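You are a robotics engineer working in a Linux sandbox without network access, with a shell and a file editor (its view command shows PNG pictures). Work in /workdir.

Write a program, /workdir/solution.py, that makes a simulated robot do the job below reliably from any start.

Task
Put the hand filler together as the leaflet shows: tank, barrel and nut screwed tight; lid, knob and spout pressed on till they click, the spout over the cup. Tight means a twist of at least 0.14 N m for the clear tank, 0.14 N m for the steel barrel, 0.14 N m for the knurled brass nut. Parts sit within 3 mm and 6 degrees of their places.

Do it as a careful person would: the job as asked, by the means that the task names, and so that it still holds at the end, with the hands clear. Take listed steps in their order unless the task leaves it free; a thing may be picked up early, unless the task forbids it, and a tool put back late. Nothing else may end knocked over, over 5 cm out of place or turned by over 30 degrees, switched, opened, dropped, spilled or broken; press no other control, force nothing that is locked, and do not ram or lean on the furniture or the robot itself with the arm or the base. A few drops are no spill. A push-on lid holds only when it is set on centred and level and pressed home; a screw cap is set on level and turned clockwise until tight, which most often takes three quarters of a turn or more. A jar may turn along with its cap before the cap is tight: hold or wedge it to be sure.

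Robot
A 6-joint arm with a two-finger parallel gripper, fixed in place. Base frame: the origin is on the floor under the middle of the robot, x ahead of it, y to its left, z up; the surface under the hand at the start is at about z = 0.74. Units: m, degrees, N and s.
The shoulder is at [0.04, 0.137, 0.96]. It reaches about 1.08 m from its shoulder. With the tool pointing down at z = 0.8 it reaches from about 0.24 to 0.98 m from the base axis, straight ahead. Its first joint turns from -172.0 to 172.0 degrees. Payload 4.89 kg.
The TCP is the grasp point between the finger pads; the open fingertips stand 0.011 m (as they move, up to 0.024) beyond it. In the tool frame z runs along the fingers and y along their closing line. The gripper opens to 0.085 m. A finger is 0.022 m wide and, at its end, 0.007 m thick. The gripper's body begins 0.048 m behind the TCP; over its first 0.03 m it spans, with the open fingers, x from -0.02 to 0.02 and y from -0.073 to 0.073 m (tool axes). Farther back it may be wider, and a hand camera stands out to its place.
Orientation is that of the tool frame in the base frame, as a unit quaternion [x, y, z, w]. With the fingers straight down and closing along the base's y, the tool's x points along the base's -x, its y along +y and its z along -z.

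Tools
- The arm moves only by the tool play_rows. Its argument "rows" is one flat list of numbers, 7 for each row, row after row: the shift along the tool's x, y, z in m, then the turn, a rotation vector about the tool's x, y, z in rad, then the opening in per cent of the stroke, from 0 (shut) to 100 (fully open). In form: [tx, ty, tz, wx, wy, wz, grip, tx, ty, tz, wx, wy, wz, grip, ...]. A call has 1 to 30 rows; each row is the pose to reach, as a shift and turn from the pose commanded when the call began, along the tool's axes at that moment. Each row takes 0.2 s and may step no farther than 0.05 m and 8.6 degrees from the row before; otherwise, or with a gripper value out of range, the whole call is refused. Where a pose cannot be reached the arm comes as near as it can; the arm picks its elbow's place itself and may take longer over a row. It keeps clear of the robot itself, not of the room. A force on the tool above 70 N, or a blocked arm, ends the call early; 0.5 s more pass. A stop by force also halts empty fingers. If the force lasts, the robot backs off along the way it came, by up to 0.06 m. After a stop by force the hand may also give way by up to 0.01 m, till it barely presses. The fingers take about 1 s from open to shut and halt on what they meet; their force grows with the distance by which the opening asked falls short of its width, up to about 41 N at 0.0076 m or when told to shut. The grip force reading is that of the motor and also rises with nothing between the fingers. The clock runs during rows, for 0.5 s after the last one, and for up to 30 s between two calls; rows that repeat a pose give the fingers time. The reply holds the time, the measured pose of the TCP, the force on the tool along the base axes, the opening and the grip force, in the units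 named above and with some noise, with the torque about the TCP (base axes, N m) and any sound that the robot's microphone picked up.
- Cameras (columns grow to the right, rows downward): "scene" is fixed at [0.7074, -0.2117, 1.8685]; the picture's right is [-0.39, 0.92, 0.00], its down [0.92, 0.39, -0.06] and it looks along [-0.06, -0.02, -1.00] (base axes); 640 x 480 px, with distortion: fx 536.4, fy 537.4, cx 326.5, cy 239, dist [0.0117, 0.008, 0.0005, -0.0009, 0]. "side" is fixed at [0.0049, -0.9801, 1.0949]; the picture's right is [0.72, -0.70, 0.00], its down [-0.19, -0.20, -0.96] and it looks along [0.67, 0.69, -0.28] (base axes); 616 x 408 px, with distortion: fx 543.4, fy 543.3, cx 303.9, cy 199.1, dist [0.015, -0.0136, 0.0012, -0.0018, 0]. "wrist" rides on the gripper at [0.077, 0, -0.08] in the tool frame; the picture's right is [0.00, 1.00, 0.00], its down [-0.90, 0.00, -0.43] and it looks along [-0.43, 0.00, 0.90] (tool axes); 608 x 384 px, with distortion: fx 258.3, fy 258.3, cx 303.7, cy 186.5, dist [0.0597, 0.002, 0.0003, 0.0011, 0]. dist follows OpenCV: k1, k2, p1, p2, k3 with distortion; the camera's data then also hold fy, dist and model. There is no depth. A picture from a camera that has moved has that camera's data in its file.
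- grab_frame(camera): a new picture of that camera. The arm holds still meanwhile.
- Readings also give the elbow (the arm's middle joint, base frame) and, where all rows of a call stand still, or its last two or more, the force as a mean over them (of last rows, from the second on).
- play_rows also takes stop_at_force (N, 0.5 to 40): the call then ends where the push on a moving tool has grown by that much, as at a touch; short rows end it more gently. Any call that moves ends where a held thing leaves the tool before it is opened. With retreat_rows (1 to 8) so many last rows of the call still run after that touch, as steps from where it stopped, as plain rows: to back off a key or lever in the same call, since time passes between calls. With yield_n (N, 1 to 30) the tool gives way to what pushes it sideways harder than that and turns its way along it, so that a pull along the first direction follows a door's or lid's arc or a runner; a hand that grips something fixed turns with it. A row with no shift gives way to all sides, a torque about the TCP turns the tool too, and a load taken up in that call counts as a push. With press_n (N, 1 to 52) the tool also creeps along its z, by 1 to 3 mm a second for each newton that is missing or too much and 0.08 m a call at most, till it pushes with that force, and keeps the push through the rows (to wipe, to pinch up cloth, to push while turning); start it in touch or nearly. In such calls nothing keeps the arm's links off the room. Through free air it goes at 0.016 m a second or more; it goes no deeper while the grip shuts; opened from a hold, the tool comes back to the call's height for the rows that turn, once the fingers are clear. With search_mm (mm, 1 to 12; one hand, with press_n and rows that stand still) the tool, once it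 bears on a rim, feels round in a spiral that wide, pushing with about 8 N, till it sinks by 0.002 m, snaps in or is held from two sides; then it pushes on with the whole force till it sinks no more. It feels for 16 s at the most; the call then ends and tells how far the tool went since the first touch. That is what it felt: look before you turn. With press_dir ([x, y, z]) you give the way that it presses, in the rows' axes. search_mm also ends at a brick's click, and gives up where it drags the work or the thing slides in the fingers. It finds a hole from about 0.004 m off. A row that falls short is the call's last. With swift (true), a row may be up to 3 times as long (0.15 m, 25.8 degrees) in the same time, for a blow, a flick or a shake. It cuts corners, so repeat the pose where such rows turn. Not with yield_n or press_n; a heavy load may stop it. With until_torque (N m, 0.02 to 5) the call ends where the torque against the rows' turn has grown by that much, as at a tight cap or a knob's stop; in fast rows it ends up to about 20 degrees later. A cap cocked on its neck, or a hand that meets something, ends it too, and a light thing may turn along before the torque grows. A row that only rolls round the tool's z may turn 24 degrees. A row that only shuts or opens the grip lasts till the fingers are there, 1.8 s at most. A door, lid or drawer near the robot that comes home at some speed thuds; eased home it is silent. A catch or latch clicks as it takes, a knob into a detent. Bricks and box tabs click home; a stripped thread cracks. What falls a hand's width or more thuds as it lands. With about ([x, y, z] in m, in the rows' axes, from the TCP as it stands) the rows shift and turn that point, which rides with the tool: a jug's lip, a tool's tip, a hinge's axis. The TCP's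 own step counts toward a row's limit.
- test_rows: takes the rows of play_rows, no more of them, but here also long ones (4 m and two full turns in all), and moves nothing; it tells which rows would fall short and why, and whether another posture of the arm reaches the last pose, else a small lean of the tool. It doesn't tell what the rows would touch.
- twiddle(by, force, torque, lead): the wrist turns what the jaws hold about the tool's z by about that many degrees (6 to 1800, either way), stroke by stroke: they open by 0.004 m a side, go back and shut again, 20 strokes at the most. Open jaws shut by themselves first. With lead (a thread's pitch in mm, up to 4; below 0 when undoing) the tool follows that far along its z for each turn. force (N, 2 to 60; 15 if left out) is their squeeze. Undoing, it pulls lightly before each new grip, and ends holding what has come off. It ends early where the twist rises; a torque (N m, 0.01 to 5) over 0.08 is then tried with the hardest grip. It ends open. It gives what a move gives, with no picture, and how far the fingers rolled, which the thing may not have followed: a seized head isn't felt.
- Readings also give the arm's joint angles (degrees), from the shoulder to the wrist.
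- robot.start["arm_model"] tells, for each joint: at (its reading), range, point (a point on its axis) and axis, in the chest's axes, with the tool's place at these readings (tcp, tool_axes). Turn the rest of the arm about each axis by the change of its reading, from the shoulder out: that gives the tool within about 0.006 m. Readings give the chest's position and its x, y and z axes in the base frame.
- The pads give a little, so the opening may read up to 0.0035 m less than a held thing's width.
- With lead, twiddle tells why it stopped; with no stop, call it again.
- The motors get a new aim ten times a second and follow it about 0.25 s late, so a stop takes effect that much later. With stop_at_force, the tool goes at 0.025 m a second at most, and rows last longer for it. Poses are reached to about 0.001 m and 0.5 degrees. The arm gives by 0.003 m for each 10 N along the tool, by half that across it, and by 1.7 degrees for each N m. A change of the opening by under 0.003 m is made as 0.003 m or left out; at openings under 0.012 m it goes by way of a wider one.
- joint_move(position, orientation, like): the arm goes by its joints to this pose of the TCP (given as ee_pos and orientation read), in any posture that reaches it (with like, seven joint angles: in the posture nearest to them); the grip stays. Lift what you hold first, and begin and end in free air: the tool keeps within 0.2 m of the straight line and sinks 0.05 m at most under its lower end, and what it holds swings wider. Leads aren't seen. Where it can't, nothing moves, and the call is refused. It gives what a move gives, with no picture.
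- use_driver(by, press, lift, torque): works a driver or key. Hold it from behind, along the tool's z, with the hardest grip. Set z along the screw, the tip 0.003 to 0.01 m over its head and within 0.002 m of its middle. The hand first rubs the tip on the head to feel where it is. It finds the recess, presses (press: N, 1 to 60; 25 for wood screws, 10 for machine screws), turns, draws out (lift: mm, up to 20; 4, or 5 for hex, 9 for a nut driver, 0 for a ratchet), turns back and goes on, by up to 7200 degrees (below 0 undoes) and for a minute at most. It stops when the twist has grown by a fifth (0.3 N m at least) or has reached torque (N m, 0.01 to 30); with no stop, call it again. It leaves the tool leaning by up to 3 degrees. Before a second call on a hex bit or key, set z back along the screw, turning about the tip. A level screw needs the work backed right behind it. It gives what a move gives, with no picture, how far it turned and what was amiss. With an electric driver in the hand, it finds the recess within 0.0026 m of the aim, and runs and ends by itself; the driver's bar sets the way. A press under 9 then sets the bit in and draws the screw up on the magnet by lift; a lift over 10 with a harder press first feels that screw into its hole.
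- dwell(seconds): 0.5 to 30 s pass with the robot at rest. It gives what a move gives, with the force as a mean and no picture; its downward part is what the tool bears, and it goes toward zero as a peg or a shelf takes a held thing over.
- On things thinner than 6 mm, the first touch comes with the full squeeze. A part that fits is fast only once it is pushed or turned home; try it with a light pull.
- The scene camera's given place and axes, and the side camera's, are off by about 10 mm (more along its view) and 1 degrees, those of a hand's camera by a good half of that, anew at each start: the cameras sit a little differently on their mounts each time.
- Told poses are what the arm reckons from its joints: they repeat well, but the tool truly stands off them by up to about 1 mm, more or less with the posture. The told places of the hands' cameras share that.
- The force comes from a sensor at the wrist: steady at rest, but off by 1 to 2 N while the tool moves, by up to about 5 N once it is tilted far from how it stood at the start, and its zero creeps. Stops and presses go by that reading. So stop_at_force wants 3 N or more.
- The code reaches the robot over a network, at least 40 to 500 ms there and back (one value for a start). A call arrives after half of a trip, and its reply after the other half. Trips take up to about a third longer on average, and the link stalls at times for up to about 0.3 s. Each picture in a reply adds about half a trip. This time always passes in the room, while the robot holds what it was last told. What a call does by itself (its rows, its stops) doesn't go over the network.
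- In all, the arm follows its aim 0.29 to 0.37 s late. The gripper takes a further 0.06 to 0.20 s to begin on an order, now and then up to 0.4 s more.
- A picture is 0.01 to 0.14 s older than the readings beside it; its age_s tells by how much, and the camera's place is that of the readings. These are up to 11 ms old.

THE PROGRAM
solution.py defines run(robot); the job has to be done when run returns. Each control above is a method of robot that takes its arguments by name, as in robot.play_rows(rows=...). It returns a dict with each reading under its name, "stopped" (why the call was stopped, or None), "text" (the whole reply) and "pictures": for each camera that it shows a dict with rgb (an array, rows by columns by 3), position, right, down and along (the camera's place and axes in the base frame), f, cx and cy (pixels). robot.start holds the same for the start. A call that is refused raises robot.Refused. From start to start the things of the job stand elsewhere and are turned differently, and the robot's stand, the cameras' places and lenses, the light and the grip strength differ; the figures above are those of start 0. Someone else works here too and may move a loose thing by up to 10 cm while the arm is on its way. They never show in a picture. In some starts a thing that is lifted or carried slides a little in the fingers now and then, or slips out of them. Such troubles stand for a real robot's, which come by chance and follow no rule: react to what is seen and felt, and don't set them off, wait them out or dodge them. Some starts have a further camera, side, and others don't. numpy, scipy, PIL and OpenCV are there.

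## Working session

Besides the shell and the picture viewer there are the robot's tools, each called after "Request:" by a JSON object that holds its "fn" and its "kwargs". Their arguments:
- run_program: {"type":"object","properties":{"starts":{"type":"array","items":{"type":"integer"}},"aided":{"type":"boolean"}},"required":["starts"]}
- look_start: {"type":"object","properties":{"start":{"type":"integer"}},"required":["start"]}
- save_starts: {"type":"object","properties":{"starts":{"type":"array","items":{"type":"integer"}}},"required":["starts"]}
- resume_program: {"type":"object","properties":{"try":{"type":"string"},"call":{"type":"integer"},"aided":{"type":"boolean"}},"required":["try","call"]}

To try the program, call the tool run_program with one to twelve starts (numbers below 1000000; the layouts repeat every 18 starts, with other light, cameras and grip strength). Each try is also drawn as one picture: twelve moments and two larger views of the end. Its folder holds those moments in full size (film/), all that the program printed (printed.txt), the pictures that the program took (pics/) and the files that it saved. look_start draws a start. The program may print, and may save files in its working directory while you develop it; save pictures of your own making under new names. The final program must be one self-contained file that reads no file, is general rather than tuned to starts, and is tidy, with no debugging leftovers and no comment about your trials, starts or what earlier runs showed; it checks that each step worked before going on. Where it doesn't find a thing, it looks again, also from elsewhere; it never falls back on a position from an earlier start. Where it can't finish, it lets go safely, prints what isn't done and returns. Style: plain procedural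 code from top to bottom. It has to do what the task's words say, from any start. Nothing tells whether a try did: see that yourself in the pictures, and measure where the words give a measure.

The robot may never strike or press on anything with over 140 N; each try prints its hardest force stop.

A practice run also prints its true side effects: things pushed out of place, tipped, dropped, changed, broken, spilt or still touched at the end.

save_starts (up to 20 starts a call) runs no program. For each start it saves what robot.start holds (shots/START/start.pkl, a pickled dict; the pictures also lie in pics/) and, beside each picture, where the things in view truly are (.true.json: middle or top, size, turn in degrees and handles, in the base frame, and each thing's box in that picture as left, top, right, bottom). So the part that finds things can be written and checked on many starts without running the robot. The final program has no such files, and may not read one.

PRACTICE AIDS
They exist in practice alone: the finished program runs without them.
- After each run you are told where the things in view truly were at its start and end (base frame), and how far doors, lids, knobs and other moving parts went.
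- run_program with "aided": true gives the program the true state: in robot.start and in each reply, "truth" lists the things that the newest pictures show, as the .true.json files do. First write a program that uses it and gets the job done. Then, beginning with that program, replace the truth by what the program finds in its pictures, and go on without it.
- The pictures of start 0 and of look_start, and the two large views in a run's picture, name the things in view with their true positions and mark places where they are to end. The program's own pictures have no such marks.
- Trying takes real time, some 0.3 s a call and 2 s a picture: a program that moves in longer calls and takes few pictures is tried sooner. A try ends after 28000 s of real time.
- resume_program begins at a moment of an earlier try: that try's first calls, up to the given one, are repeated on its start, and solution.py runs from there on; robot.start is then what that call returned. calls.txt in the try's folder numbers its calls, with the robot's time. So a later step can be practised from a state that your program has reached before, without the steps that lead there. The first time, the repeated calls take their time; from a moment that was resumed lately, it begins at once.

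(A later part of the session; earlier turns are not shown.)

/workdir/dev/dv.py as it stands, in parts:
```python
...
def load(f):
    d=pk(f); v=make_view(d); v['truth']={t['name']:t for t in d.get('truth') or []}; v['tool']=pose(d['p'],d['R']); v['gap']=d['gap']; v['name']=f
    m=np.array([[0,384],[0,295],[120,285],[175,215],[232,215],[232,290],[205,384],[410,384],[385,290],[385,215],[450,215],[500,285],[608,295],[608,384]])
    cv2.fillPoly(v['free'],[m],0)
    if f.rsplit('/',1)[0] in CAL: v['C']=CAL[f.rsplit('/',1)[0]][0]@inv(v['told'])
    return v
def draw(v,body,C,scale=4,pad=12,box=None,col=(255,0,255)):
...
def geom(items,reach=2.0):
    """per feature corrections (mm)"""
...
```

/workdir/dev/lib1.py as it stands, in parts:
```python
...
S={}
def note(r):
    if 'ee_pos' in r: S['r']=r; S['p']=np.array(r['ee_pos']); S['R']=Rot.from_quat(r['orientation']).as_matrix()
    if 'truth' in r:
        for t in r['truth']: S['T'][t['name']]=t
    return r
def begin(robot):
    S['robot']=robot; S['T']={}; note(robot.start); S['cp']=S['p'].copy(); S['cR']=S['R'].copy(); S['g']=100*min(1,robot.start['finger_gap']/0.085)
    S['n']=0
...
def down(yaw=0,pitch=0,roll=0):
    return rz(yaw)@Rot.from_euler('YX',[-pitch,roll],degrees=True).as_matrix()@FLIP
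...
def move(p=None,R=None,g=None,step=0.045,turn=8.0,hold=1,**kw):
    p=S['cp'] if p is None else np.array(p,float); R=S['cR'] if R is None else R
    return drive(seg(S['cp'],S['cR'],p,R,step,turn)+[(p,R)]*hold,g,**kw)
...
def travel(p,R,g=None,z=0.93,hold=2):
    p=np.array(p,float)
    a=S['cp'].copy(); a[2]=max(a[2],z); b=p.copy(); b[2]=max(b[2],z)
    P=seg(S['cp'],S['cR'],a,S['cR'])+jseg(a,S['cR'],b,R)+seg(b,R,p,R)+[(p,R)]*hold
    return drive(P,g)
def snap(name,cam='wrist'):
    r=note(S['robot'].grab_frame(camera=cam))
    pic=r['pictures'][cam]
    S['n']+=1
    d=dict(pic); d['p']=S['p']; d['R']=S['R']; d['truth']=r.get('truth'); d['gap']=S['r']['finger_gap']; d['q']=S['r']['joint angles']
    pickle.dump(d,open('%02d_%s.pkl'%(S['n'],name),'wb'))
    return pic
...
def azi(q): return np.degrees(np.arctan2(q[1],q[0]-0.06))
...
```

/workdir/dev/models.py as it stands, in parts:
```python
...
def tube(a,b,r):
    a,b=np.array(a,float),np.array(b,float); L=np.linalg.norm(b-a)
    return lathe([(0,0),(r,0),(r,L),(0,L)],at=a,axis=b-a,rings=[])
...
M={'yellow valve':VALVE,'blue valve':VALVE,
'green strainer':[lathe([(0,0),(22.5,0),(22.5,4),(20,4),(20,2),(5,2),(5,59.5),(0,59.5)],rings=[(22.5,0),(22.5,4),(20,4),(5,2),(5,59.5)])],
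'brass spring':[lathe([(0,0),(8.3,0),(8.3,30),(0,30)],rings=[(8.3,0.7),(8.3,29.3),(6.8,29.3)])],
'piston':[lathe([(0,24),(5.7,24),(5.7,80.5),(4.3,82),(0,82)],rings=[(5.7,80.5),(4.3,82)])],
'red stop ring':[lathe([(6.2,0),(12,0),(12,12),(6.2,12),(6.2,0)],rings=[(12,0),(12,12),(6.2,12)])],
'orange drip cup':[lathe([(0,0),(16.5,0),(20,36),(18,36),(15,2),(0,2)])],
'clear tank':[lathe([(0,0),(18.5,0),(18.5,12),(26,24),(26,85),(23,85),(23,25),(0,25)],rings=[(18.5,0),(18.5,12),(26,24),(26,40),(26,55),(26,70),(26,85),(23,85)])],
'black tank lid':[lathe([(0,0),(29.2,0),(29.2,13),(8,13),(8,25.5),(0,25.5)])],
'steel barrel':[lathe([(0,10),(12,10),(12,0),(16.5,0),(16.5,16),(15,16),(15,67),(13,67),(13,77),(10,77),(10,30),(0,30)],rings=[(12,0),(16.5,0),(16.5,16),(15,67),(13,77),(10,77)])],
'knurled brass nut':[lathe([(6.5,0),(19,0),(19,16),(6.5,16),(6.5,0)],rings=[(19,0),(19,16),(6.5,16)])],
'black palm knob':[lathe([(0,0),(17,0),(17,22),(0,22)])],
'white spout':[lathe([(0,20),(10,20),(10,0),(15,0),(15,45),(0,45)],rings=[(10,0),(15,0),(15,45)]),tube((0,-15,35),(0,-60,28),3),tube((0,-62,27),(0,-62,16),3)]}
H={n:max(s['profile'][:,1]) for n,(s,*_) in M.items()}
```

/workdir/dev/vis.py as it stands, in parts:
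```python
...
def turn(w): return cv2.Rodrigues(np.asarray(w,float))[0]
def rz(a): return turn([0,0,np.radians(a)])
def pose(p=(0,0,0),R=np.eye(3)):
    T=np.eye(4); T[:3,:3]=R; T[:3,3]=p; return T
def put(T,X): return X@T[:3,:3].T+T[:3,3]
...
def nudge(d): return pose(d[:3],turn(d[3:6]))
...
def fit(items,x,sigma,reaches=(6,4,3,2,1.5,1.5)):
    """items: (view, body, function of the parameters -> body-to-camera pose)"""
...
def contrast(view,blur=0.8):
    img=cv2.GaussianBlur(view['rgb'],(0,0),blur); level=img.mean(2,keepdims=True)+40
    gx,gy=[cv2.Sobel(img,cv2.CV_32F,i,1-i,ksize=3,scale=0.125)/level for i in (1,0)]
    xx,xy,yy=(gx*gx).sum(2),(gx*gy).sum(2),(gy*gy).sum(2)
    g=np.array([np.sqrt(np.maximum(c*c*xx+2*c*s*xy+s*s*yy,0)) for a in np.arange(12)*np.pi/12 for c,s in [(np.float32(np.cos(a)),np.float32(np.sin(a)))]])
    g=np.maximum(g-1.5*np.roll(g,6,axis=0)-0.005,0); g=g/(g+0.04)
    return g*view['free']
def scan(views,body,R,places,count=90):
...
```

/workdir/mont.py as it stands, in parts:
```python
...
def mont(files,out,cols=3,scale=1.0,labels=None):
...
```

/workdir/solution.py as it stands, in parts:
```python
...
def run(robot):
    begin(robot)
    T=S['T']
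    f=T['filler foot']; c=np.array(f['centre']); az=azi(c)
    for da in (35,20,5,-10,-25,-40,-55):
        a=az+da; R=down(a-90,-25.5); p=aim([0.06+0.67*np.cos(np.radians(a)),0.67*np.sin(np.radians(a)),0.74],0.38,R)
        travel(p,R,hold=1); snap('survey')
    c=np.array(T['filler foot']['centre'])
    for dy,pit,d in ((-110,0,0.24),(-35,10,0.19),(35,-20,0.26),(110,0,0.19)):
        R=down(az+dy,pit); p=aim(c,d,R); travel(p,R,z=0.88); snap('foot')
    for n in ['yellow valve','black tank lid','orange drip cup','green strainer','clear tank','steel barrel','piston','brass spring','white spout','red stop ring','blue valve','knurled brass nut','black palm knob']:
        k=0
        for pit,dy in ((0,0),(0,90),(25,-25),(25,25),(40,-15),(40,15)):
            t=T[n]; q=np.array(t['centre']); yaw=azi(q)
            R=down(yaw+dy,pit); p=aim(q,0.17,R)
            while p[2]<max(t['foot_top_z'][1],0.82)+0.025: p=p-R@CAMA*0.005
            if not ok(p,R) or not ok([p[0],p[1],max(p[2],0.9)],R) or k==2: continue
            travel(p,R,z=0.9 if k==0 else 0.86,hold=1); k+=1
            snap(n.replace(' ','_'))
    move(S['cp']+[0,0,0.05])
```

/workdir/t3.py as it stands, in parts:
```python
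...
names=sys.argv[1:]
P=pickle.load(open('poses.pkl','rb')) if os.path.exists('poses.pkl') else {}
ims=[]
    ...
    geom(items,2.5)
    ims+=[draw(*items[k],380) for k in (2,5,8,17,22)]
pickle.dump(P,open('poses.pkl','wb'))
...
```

View /workdir/v/a.png

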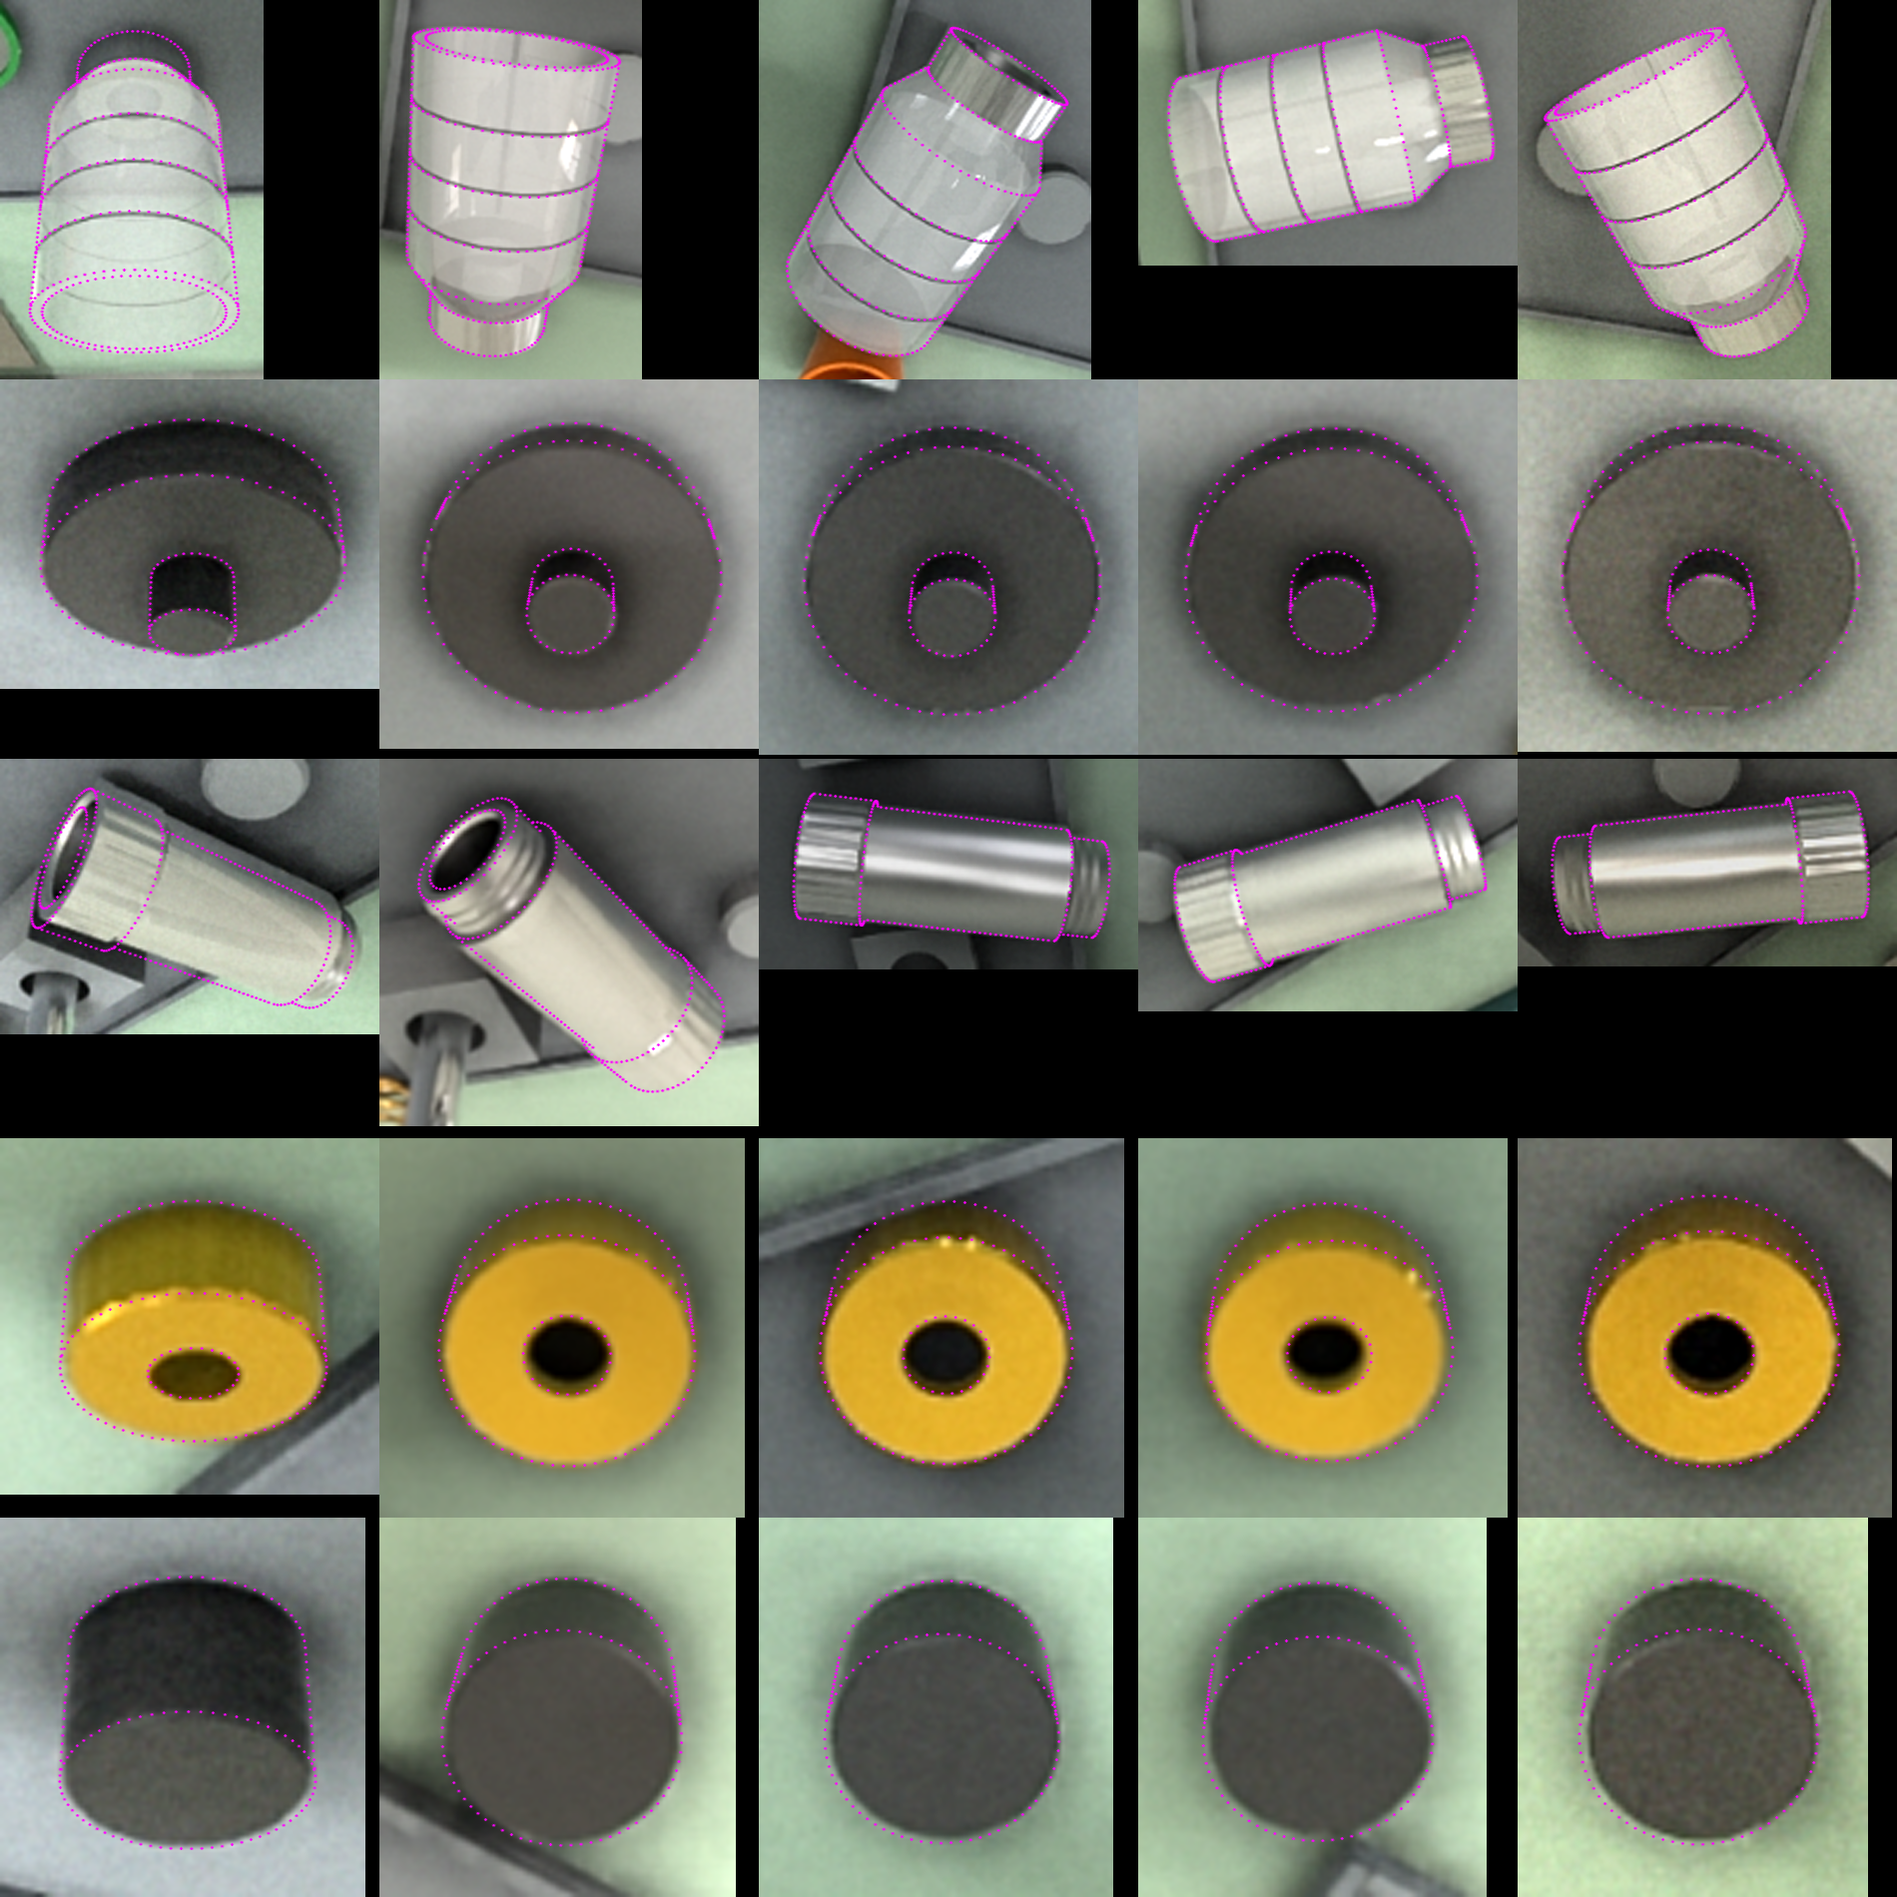

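```bash
cd /workdir; python - <<'E'
s=open('dev/models.py').read()
s=s.replace("[(0,0),(18.5,0),(18.5,12),(26,24),(26,85),(23,85),(23,25),(0,25)],rings=[(18.5,0),(18.5,12)","[(0,0),(18.7,0),(18.7,12),(26,24),(26,85),(23,85),(23,25),(0,25)],rings=[(18.7,0),(18.7,12)")
s=s.replace("[(0,0),(29.2,0),(29.2,13),(8,13),(8,25.5),(0,25.5)]","[(0,0),(29.1,0),(29,12.2),(7.9,12.6),(7.9,25),(0,25)]")
s=s.replace("[(0,10),(12,10),(12,0),(16.5,0),(16.5,16),(15,16),(15,67),(13,67),(13,77),(10,77),(10,30),(0,30)],rings=[(12,0),(16.5,0),(16.5,16),(15,67),(13,77),(10,77)]","[(0,10),(12,10),(13,0),(16.5,0),(16.5,16),(15.5,16),(15.5,67),(12.9,67),(12.7,77),(9.7,77),(9.7,30),(0,30)],rings=[(13,0),(16.5,0),(16.3,16),(15.3,67),(12.5,77),(9.7,77)]")
s=s.replace("[(6.5,0),(19,0),(19,16),(6.5,16),(6.5,0)],rings=[(19,0),(19,16),(6.5,16)]","[(6,0),(18.8,0),(18.5,16),(6,16),(6,0)],rings=[(18.9,0),(18.45,16),(6,16.3)]")
s=s.replace("[(0,0),(17,0),(17,22),(0,22)]","[(0,0),(16.7,0),(16.6,21.5),(0,21.5)]")
open('dev/models.py','w').write(s)
E
sed -i 's/for k in (2,5,8,17,22)/for k in eval(os.environ.get("K","(2,5,8,17,22)"))/' t3.py
K="range(0,30,2)" python t3.py spout
```

```text
white spout mean [0.06 0.04 0.05 0.2 ] sd [0.2  0.25 0.25 0.09] min 0.12
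   0 ring [10.  0.] n 564 w 0.23 d [ 0.37 -0.  ] sd [0.07 0.04]
   1 ring [15.  0.] n 1533 w 0.21 d [-0.22  0.02] sd [0.03 0.03]
   2 ring [15. 45.] n 1749 w 0.25 d [ 0.09 -0.12] sd [0.02 0.02]
   53 side [15.  0.]-[15. 45.] n 2238 w 0.20 d [ 0.05 -0.  ] sd [0.02 0.5 ]
   151 side [3. 0.]-[ 3.     45.5412] n 2320 w 0.21 d [-0.18 -0.  ] sd [0.02 0.5 ]
   251 side [3. 0.]-[ 3. 11.] n 569 w 0.11 d [-0.01 -0.  ] sd [0.04 0.5 ]
```

View /workdir/v/a.png

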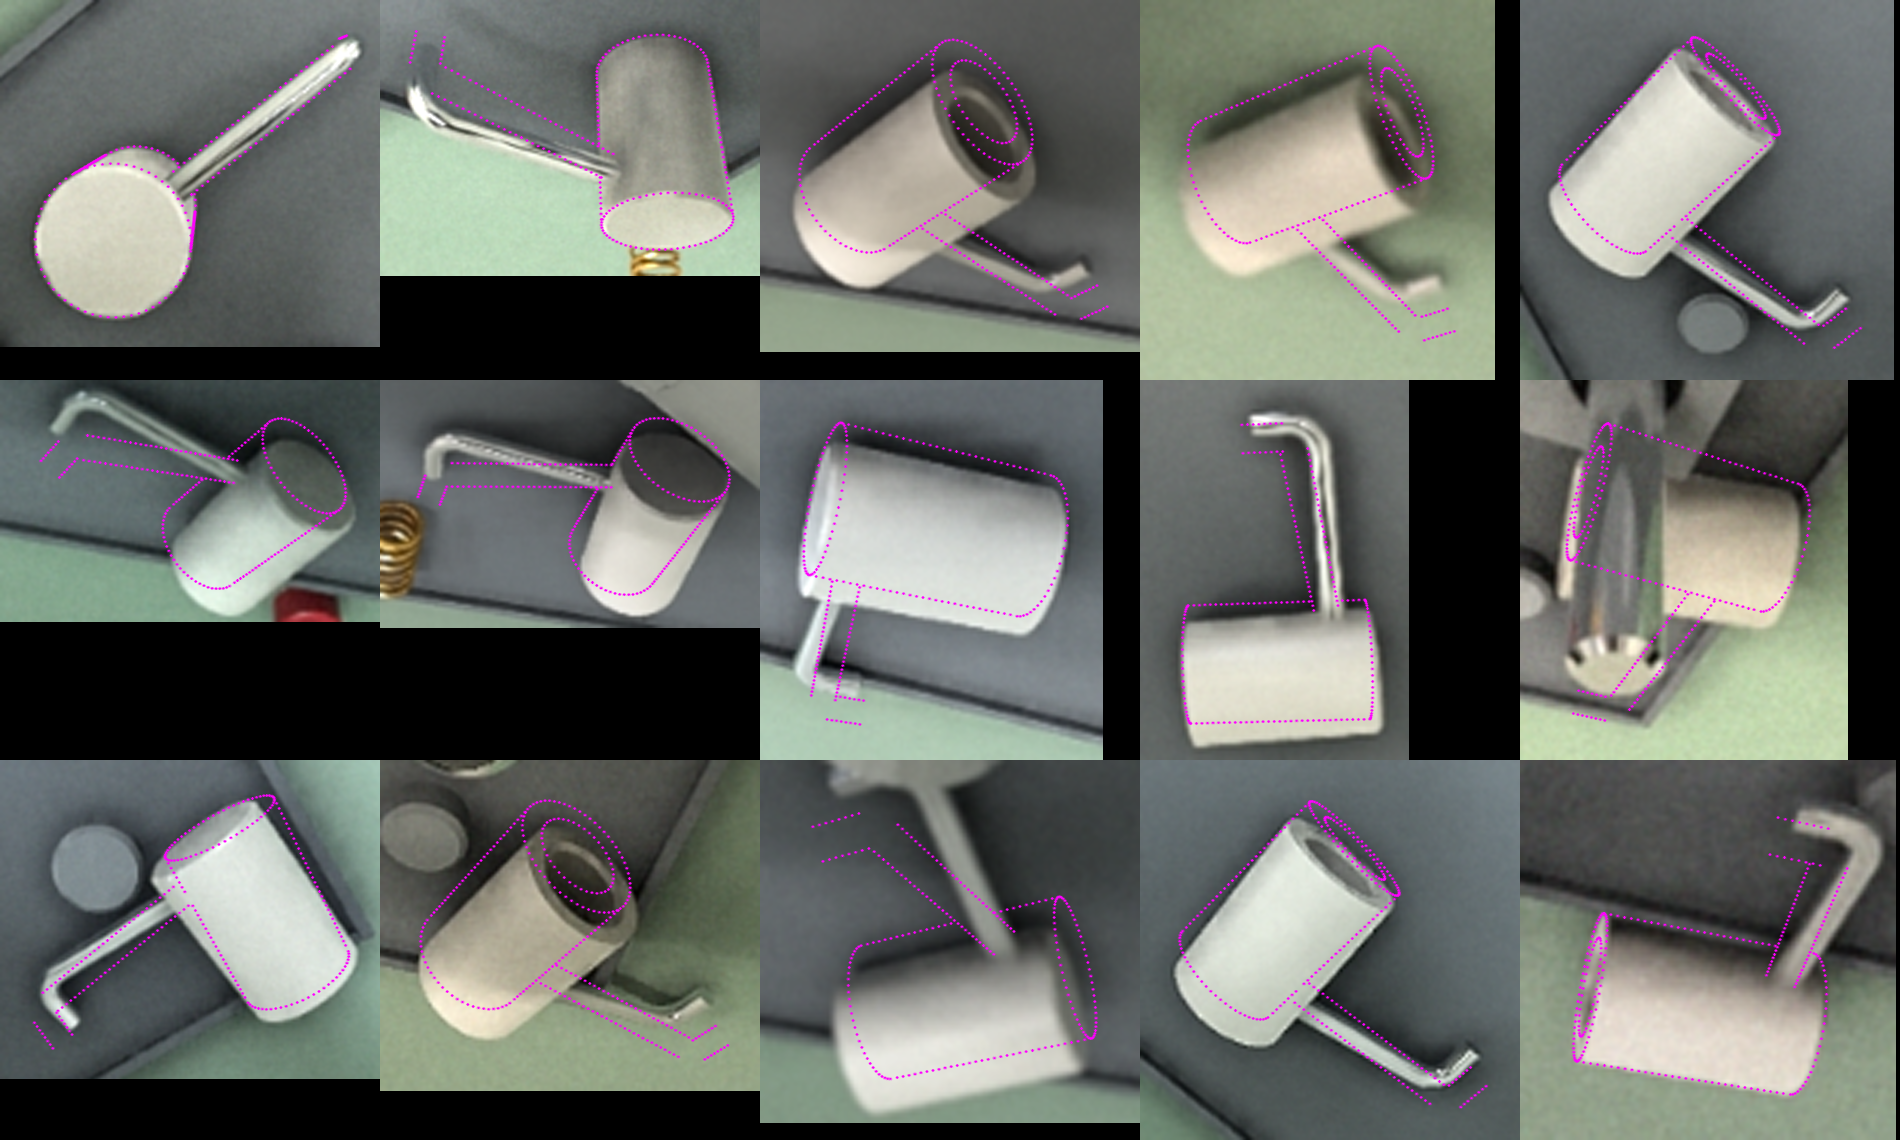

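```bash
cd /workdir; python - <<'E'
s=open('dev/models.py').read()
s=s.replace("tube((0,-15,35),(0,-60,28),3),tube((0,-62,27),(0,-62,16),3)","tube((0,-15,36),(0,-57,36),2.8),tube((0,-62,31),(0,-62,22),2.8)")
s=s.replace("[(0,20),(10,20),(10,0),(15,0),(15,45),(0,45)],rings=[(10,0),(15,0),(15,45)]","[(0,10),(11,10),(11,0),(15,0),(15,45),(0,45)],rings=[(11,0),(15,0),(15,45)]")
open('dev/models.py','w').write(s)
E
cat > t4.py <<'E'
from dev.dv import *
from models import *
P=pickle.load(open('poses.pkl','rb'))
n='white spout'; body=M[n]; items=[]
for d in sorted(CAL):
    V=[load(f) for f in sorted(glob.glob(d+'/*white_spout.pkl'))]
    t=V[0]['truth'].get(n)
    if t is None: continue
    c=np.array(t['centre']); c0=np.array([0,-0.0255,0.0225])
    for v in V: v['edge']=contrast(v,1.2)
    if t['tilt']<5: Rs=[rz(t['yaw'])]
    else: Rs=[rz(a)@turn([0,np.pi/2,0])@rz(b) for a in range(0,360,5) for b in (-12,12,168,192)]
    g=np.mgrid[-2:3,-2:3,-3:4].reshape(3,-1).T*0.002
    sc=np.array([scan(V,body,R,c-R@c0+g) for R in Rs]); i,j=np.unravel_index(sc.argmax(),sc.shape); R=Rs[i]; T=pose(c-R@c0+g[j],R)
    def cf(v): return lambda x: v['C']@T@pose(c0)@nudge(x)@pose(-c0)
    rot=0.1 if t['tilt']>5 else 1e-4
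    x,s,cov=fit([(v,body,cf(v)) for v in V],np.zeros(6),[.003]*3+[rot,rot,0.1],(4,3,2,2,1.5))
    T=T@pose(c0)@nudge(x)@pose(-c0); P[d,n]=T
    print(d,i%4,np.round((put(T,c0)-c)*1000,1),round(s,2),'body z',put(T,np.array([0,0,.0225]))[2].round(4),'tip z',put(T,np.array([0,-.062,.025]))[2].round(4),T[2,2].round(3),t['foot_top_z'])
    items+=[(v,body,v['C']@T) for v in V]
geom(items,2.5)
pickle.dump(P,open('poses.pkl','wb'))
mont([draw(*i,380) for i in items[0:30:2]],'v/a.png',5)
E
python t4.py
```

```text
runs/006_start10 0 [ 0.5 -0.1 -0.7] 0.4 body z 0.7673 tip z 0.7698 1.0 [0.746, 0.791]
runs/007_start36 2 [0.2 0.1 1.4] 0.54 body z 0.762 tip z 0.7507 -0.0 [0.733, 0.778]
runs/007_start37 2 [-0.3  0.1 -0.7] 0.36 body z 0.754 tip z 0.7427 0.006 [0.727, 0.772]
runs/007_start38 2 [-0.2 -0.   0.1] 0.49 body z 0.7607 tip z 0.7494 -0.004 [0.733, 0.778]
runs/007_start39 2 [ 0.5  0.  -0.2] 0.57 body z 0.7606 tip z 0.7489 0.012 [0.733, 0.778]
runs/007_start42 2 [ 0.3 -0.6  0.7] 0.54 body z 0.7611 tip z 0.7502 -0.026 [0.733, 0.778]
runs/007_start43 2 [-0.   0.5  0.3] 0.51 body z 0.7618 tip z 0.7533 0.004 [0.738, 0.778]
runs/008_start40 2 [ 0.1 -0.7  0.3] 0.56 body z 0.7608 tip z 0.7498 -0.005 [0.733, 0.778]
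runs/008_start41 2 [ 0.7  0.7 -0.4] 0.45 body z 0.7603 tip z 0.7489 0.02 [0.733, 0.778]
runs/008_start44 2 [ 1.  -1.1  0.1] 0.57 body z 0.7612 tip z 0.7488 -0.013 [0.733, 0.778]
runs/008_start45 2 [ 0.6  0.4 -1.1] 0.52 body z 0.7594 tip z 0.7461 -0.008 [0.732, 0.778]
runs/008_start47 2 [-1.6  0.2 -0.1] 0.52 body z 0.7605 tip z 0.7494 0.011 [0.733, 0.778]
runs/008_start48 2 [ 0.5  0.2 -0.3] 0.53 body z 0.7608 tip z 0.7485 0.007 [0.733, 0.778]
runs/008_start49 3 [-1.6  0.2  1.3] 0.43 body z 0.7538 tip z 0.7624 0.011 [0.739, 0.773]
runs/008_start50 2 [-0.6 -1.1 -1.1] 0.57 body z 0.7601 tip z 0.7475 0.01 [0.733, 0.778]
runs/008_start51 2 [ 0.2  0.4 -0.1] 0.6 body z 0.7611 tip z 0.7485 0.022 [0.733, 0.778]
runs/008_start52 0 [-0.9  0.9 -0.6] 0.45 body z 0.7674 tip z 0.7699 1.0 [0.746, 0.791]
runs/008_start53 2 [-0.5 -0.8  0.8] 0.48 body z 0.7612 tip z 0.7482 0.025 [0.731, 0.779]
   0 ring [11.  0.] n 540 w 0.43 d [ 0.09 -0.06] sd [0.05 0.03]
   1 ring [15.  0.] n 1466 w 0.51 d [-0.09 -0.03] sd [0.02 0.02]
   2 ring [15. 45.] n 1839 w 0.44 d [-0.12  0.04] sd [0.02 0.02]
   53 side [15.  0.]-[15. 45.] n 2264 w 0.64 d [ 0.22 -0.  ] sd [0.01 0.5 ]
   151 side [2.8 0. ]-[ 2.8 42. ] n 2046 w 0.52 d [-0.1 -0. ] sd [0.01 0.5 ]
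   251 side [2.8 0. ]-[2.8 9. ] n 455 w 0.39 d [-0.28 -0.  ] sd [0.03 0.5 ]
```

View /workdir/v/a.png

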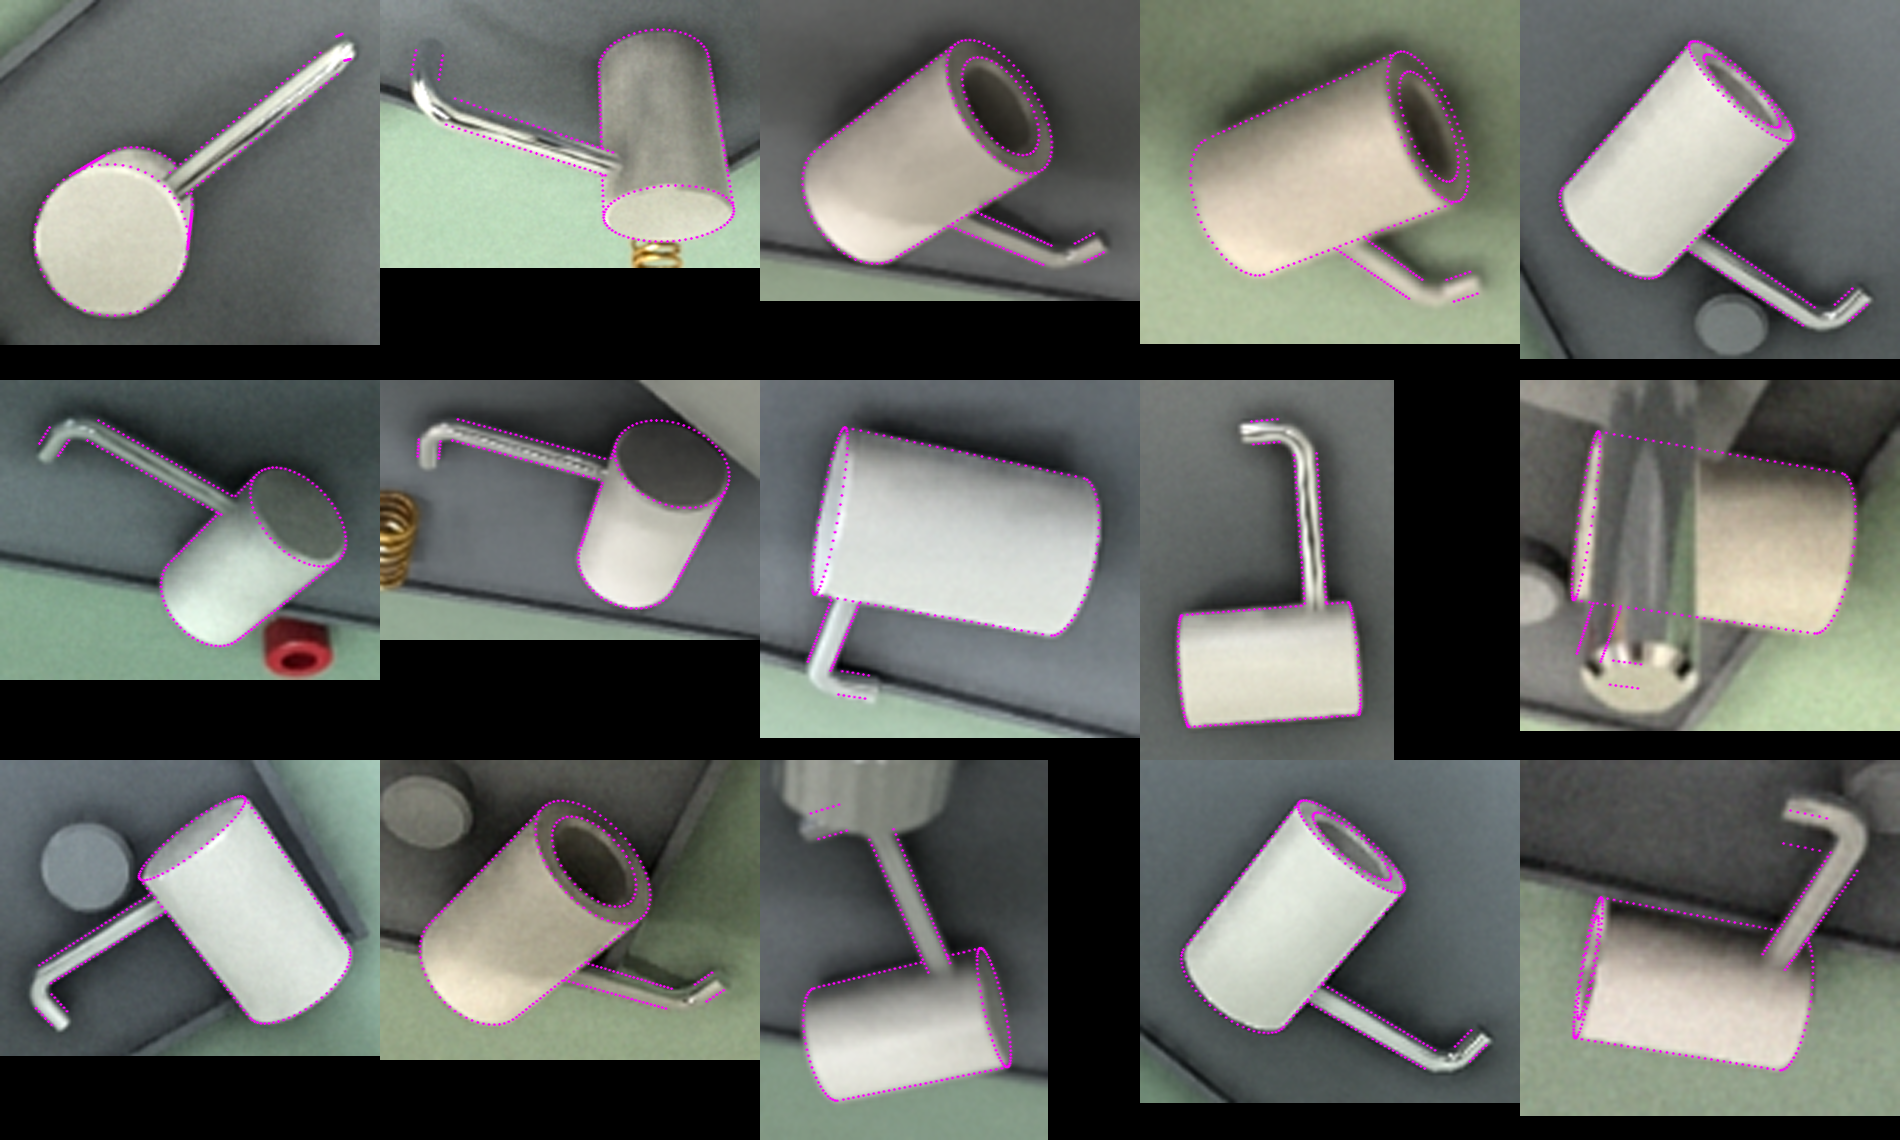

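```bash
cd /workdir
python - <<'E'
import json,glob,numpy as np
for s in (10,5,16):
    T={}
    for f in glob.glob(f'shots/{s}/pics/*.true.json')+glob.glob(f'shots/{s}/*.true.json'):
        d=json.load(open(f))
        for t in (d if isinstance(d,list) else d.get('things',d)): T[t['name']]=t
    print(s)
    for n,t in T.items():
        c=t.get('centre') or t.get('top'); print('  ',n,c,'r %.2f'%np.hypot(c[0]-.06,c[1]),t.get('yaw'),t.get('tilt'),{k:v for k,v in t.items() if k not in('name','centre','yaw','tilt','box','size','foot_top_z')})
E
```

```text
10
   filler foot [0.584, -0.194, 0.766] r 0.56 5.0 0 {}
   yellow valve [0.516, 0.084, 0.755] r 0.46 -40.0 0 {}
   blue valve [0.507, -0.572, 0.755] r 0.73 -2.0 0 {}
   green strainer [0.739, 0.085, 0.776] r 0.68 16.0 0 {}
   brass spring [0.756, -0.61, 0.765] r 0.93 -58.0 0 {}
   piston [0.724, -0.479, 0.789] r 0.82 -92.0 0 {}
   red stop ring [0.64, -0.62, 0.746] r 0.85 -48.0 0 {}
   orange drip cup [0.649, 0.008, 0.764] r 0.59 -126.0 0 {}
   clear tank [0.715, 0.156, 0.788] r 0.67 -94.0 0 {}
   black tank lid [0.588, 0.105, 0.759] r 0.54 -62.0 0 {}
   steel barrel [0.741, -0.434, 0.763] r 0.81 -176.0 89 {}
   knurled brass nut [0.474, -0.372, 0.748] r 0.56 -153.0 0 {}
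   black palm knob [0.562, -0.52, 0.757] r 0.72 113.0 0 {}
   white spout [0.695, -0.558, 0.768] r 0.85 -92.0 0 {}
   filler fittings board [0.639, -0.475, 0.755] r 0.75 -92.0 0 {}
5
   filler foot [0.658, -0.262, 0.766] r 0.65 174.0 0 {}
   yellow valve [0.531, 0.112, 0.755] r 0.48 153.0 0 {}
   blue valve [0.513, -0.52, 0.755] r 0.69 31.0 0 {}
   green strainer [0.688, 0.013, 0.776] r 0.63 -67.0 0 {}
   brass spring [0.612, -0.526, 0.761] r 0.76 -70.0 0 {}
   piston [0.718, -0.575, 0.789] r 0.87 -90.0 0 {}
   red stop ring [0.647, -0.661, 0.752] r 0.88 -11.0 0 {}
   orange drip cup [0.612, -0.066, 0.764] r 0.56 144.0 0 {}
   clear tank [0.701, 0.111, 0.788] r 0.65 -87.0 0 {}
   black tank lid [0.602, 0.064, 0.759] r 0.55 -72.0 0 {}
   steel barrel [0.831, -0.527, 0.756] r 0.93 3.0 91 {}
   knurled brass nut [0.525, -0.583, 0.754] r 0.75 83.0 0 {}
   black palm knob [0.418, -0.444, 0.751] r 0.57 107.0 0 {}
   white spout [0.748, -0.642, 0.756] r 0.94 -81.0 90 {}
   filler parts board [0.634, 0.042, 0.749] r 0.58 -87.0 0 {}
   hand filler leaflet [0.909, -0.263, 0.873] r 0.89 -92.0 0 {}
16
   filler foot [0.404, 0.584, 0.766] r 0.68 -95.0 0 {}
   yellow valve [0.047, 0.463, 0.755] r 0.46 154.0 0 {}
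   blue valve [0.667, 0.426, 0.749] r 0.74 -39.0 0 {}
   green strainer [0.119, 0.682, 0.776] r 0.68 96.0 0 {}
   brass spring [0.588, 0.524, 0.761] r 0.74 166.0 0 {}
   piston [0.675, 0.668, 0.789] r 0.91 0.0 0 {}
   red stop ring [0.65, 0.63, 0.752] r 0.86 -71.0 0 {}
   orange drip cup [0.172, 0.593, 0.764] r 0.60 79.0 0 {}
   clear tank [-0.029, 0.654, 0.772] r 0.66 -21.0 90 {}
   black tank lid [0.001, 0.529, 0.759] r 0.53 67.0 0 {}
   steel barrel [0.762, 0.551, 0.762] r 0.89 -138.0 91 {}
   knurled brass nut [0.646, 0.508, 0.754] r 0.78 -123.0 0 {}
   black palm knob [0.528, 0.493, 0.751] r 0.68 105.0 0 {}
   white spout [0.755, 0.642, 0.768] r 0.95 0.0 0 {}
```

```bash
cd /workdir; cat > dev/lib2.py <<'E'
def tip(gap): return 0.011-0.044+np.sqrt(0.0575**2-(gap/2-0.0055)**2)
def pc(gap): return float(np.clip(gap/0.085*100,0,100))
def say(tag,r=None):
    r=r or S['r']
    print('%-14s t=%.1f p=%s F=%s T=%s gap=%.4f gf=%.1f stop=%s'%(tag,r['clock'],np.round(np.array(r['ee_pos'])*1000,1),r['force'],r['wrist_torque'],r['finger_gap'],r['grasp_force'],r['stopped']),{k:v for k,v in r.items() if k not in ('stopped','text','clock','ee_pos','orientation','force','wrist_torque','finger_gap','grasp_force','joint angles','elbow','truth','pictures') and not k.startswith('chest') and not k.startswith('joints allow')})
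    ex=[l for l in r['text'].split('\n') if not l.startswith(('clock','ee_pos','orientation','force','wrist_torque','finger_gap','grasp_force','joint angles','elbow','chest','joints allow'))]
    if ex: print('      ',' | '.join(ex)[:600])
def tr(*names):
    for n in names:
        t=[v for k,v in S['T'].items() if n in k][0]; print('   truth',t['name'],t['centre'],t.get('yaw'),t.get('tilt'),t['foot_top_z'])
def cen(n): return np.array([v for k,v in S['T'].items() if n in k][0]['centre'])
def sync(): S['cp'],S['cR']=S['p'].copy(),S['R'].copy()
def call(rows,**kw):
    r=note(S['robot'].play_rows(rows=[float(x) for row in rows for x in row],**kw)); return r
def grip(gap,n=1):
    S['g']=pc(gap); return call([[0,0,0,0,0,0,S['g']]]*n)
def port(x,y=0.028):
    t=S['T']['filler foot']; return np.array(t['centre'])*[1,1,0]+rz(t['yaw'])@[x,y,0]
def top_pick(n,ztip,width,R=None,squeeze=0.0,clear=0.012):
    c=cen(n); R=down(azi(c)) if R is None else R
    p=np.array([c[0],c[1],ztip])-R[:,2]*tip(width)
    travel(p-R[:,2]*0.08,R,g=pc(width+clear),z=0.95,hold=1)
    move(p,hold=2); say('at '+n)
    grip(squeeze); say('shut')
    move(p+[0,0,0.05],hold=1); snap('held_'+n.replace(' ','_')); say('lifted'); tr(n)
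def lower(dz,f=4,**kw):
    n=int(np.ceil(dz/0.005)); v=S['cR'].T@[0,0,-dz]
    r=call([[*(v*k/n),0,0,0,S['g']] for k in range(1,n+1)],stop_at_force=f,**kw)
    if r['stopped'] or S['p'][2]>S['cp'][2]-dz+0.002: sync()
    else: S['cp']=S['cp']-[0,0,dz]
    say('lower'); return r
E
cat > exp.py <<'E'
def run(robot):
    begin(robot)
    print(robot.start.keys())
    for n,x in (('yellow valve',-0.072),('blue valve',0.072)):
        top_pick(n,0.756,0.015)
        q=port(x); R=down(azi(q))
        travel(q+[0,0,0.792+0.010+0.004+tip(0.015)],R,z=0.9); say('over'); snap('over')
        lower(0.016)
        snap('in'); tr(n)
        grip(0.025); say('open')
        move(S['cp']+[0,0,0.05]); snap('after'); tr(n,'foot')
E
cat dev/kin.py dev/lib1.py dev/lib2.py exp.py > solution.py
```

```text
(no output)
```

Request:
{"fn": "run_program", "kwargs": {"starts": [10], "aided": true}}

```text
start 10: the program ran to its end; ended at 35 s after 24 calls; force stops 0; side effects: none; picture: runs/009_start10/film.png
truly, at the start (base frame, m): filler foot middle [0.584, -0.194, 0.766], turned 5.0 degrees; yellow valve middle [0.516, 0.084, 0.755], turned -40.0 degrees; blue valve middle [0.507, -0.572, 0.755], turned -2.0 degrees; green strainer middle [0.739, 0.085, 0.776], turned 16.0 degrees; brass spring middle [0.756, -0.61, 0.765], turned -58.0 degrees; piston middle [0.724, -0.479, 0.789], turned -92.0 degrees; red stop ring middle [0.64, -0.62, 0.746], turned -48.0 degrees; orange drip cup middle [0.649, 0.008, 0.764], turned -126.0 degrees; clear tank middle [0.715, 0.156, 0.788], turned -94.0 degrees; black tank lid middle [0.588, 0.105, 0.759], turned -62.0 degrees; steel barrel middle [0.741, -0.434, 0.763], turned -176.0 degrees; knurled brass nut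 middle [0.474, -0.372, 0.748], turned -153.0 degrees; black palm knob middle [0.562, -0.52, 0.757], turned 113.0 degrees; white spout middle [0.695, -0.558, 0.768], turned -92.0 degrees; filler fittings board middle [0.639, -0.475, 0.755], turned -92.0 degrees
truly, at the end (base frame, m): filler foot middle [0.584, -0.194, 0.766], turned 5.0 degrees; yellow valve middle [0.51, -0.172, 0.792], turned -72.0 degrees; blue valve middle [0.653, -0.16, 0.792], turned 35.0 degrees; green strainer middle [0.739, 0.085, 0.776], turned 16.0 degrees; brass spring middle [0.756, -0.61, 0.765], turned -58.0 degrees; piston middle [0.724, -0.479, 0.789], turned -92.0 degrees; red stop ring middle [0.64, -0.62, 0.746], turned -48.0 degrees; orange drip cup middle [0.649, 0.008, 0.764], turned -126.0 degrees; clear tank middle [0.715, 0.156, 0.788], turned -94.0 degrees; black tank lid middle [0.588, 0.105, 0.759], turned -62.0 degrees; steel barrel middle [0.741, -0.434, 0.763], turned -176.0 degrees; knurled brass nut middle [0.474, -0.372, 0.748], turned -153.0 degrees; black palm knob middle [0.562, -0.52, 0.757], turned 113.0 degrees; white spout middle [0.695, -0.558, 0.768], turned -92.0 degrees; hand filler leaflet middle [0.917, -0.157, 0.873], turned -91.0 degrees; filler parts board middle [0.641, 0.095, 0.749], turned -94.0 degrees
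=None {}
   truth yellow valve [0.516, 0.085, 0.805] -40.0 2 [0.795, 0.815]
over           t=12.4 p=[ 509.8 -171.9  830.6] F=[-0.2, 0.1, 0.1] T=[-0.04, -0.03, 0.0] gap=0.0147 gf=28.5 stop=None {'mean force': [0.26, -0.51, -0.16]}
       mean force: [0.26, -0.51, -0.16]
lower          t=14.3 p=[ 509.5 -171.7  818.3] F=[0.3, -0.2, 1.3] T=[0.04, -0.01, 0.04] gap=0.0147 gf=28.5 stop=stopped in row 4: the force on the tool changed by as much as was asked; the commanded pose now lies on the row's line, as far along as the tool got {'stopped in row 4': "the force on the tool changed by as much as was asked; the commanded pose now lies on the row's line, as far along as the tool got"}
       stopped in row 4: the force on the tool changed by as much as was asked; the commanded pose now lies on the row's line, as far along as the tool got
   truth yellow valve [0.51, -0.172, 0.793] -72.0 1 [0.783, 0.802]
open           t=15.8 p=[ 509.5 -171.8  818.2] F=[0.1, -0.4, 0.4] T=[0.04, -0.02, 0.04] gap=0.0250 gf=0.0 stop=None {'mean force': [0.01, -0.37, 0.5]}
       mean force: [0.01, -0.37, 0.5]
   truth yellow valve [0.51, -0.172, 0.792] -72.0 0 [0.783, 0.802]
   truth filler foot [0.584, -0.194, 0.766] 5.0 0 [0.74, 0.792]
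at blue valve  t=22.7 p=[ 507.3 -571.9  778.6] F=[-0.2, -0.3, 0.3] T=[0.02, -0.02, 0.02] gap=0.0275 gf=0.0 stop=None {'mean force': [0.09, -0.76, -0.12]}
       mean force: [0.09, -0.76, -0.12]
shut           t=24.3 p=[ 507.3 -571.9  778.6] F=[-0.3, -0.3, 0.5] T=[0.01, -0.04, 0.02] gap=0.0147 gf=28.9 stop=None {'mean force': [-0.2, -0.42, 0.36]}
       mean force: [-0.2, -0.42, 0.36]
lifted         t=25.7 p=[ 507.2 -572.4  828.4] F=[0.1, -0.6, -0.2] T=[0.06, 0.0, 0.01] gap=0.0147 gf=28.7 stop=None {}
   truth blue valve [0.507, -0.572, 0.806] -2.0 0 [0.796, 0.815]
over           t=30.0 p=[ 653.1 -160.   830.8] F=[-0.3, -0.1, 0.2] T=[-0.02, -0.03, 0.02] gap=0.0147 gf=28.6 stop=None {'mean force': [0.29, -0.31, -0.21]}
       mean force: [0.29, -0.31, -0.21]
lower          t=31.8 p=[ 653.2 -160.1  816. ] F=[-0.3, 0.1, 3.1] T=[0.05, 0.0, 0.03] gap=0.0147 gf=28.4 stop=None {}
   truth blue valve [0.653, -0.16, 0.793] 35.0 1 [0.783, 0.803]
open           t=33.3 p=[ 653.2 -159.7  815. ] F=[-0.1, -0.2, 0.4] T=[0.02, -0.01, 0.02] gap=0.0256 gf=0.1 stop=None {'mean force': [-0.09, -0.09, 1.14]}
       mean force: [-0.09, -0.09, 1.14]
   truth blue valve [0.653, -0.16, 0.792] 35.0 0 [0.783, 0.802]
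   truth filler foot [0.584, -0.194, 0.766] 5.0 0 [0.74, 0.792]
```

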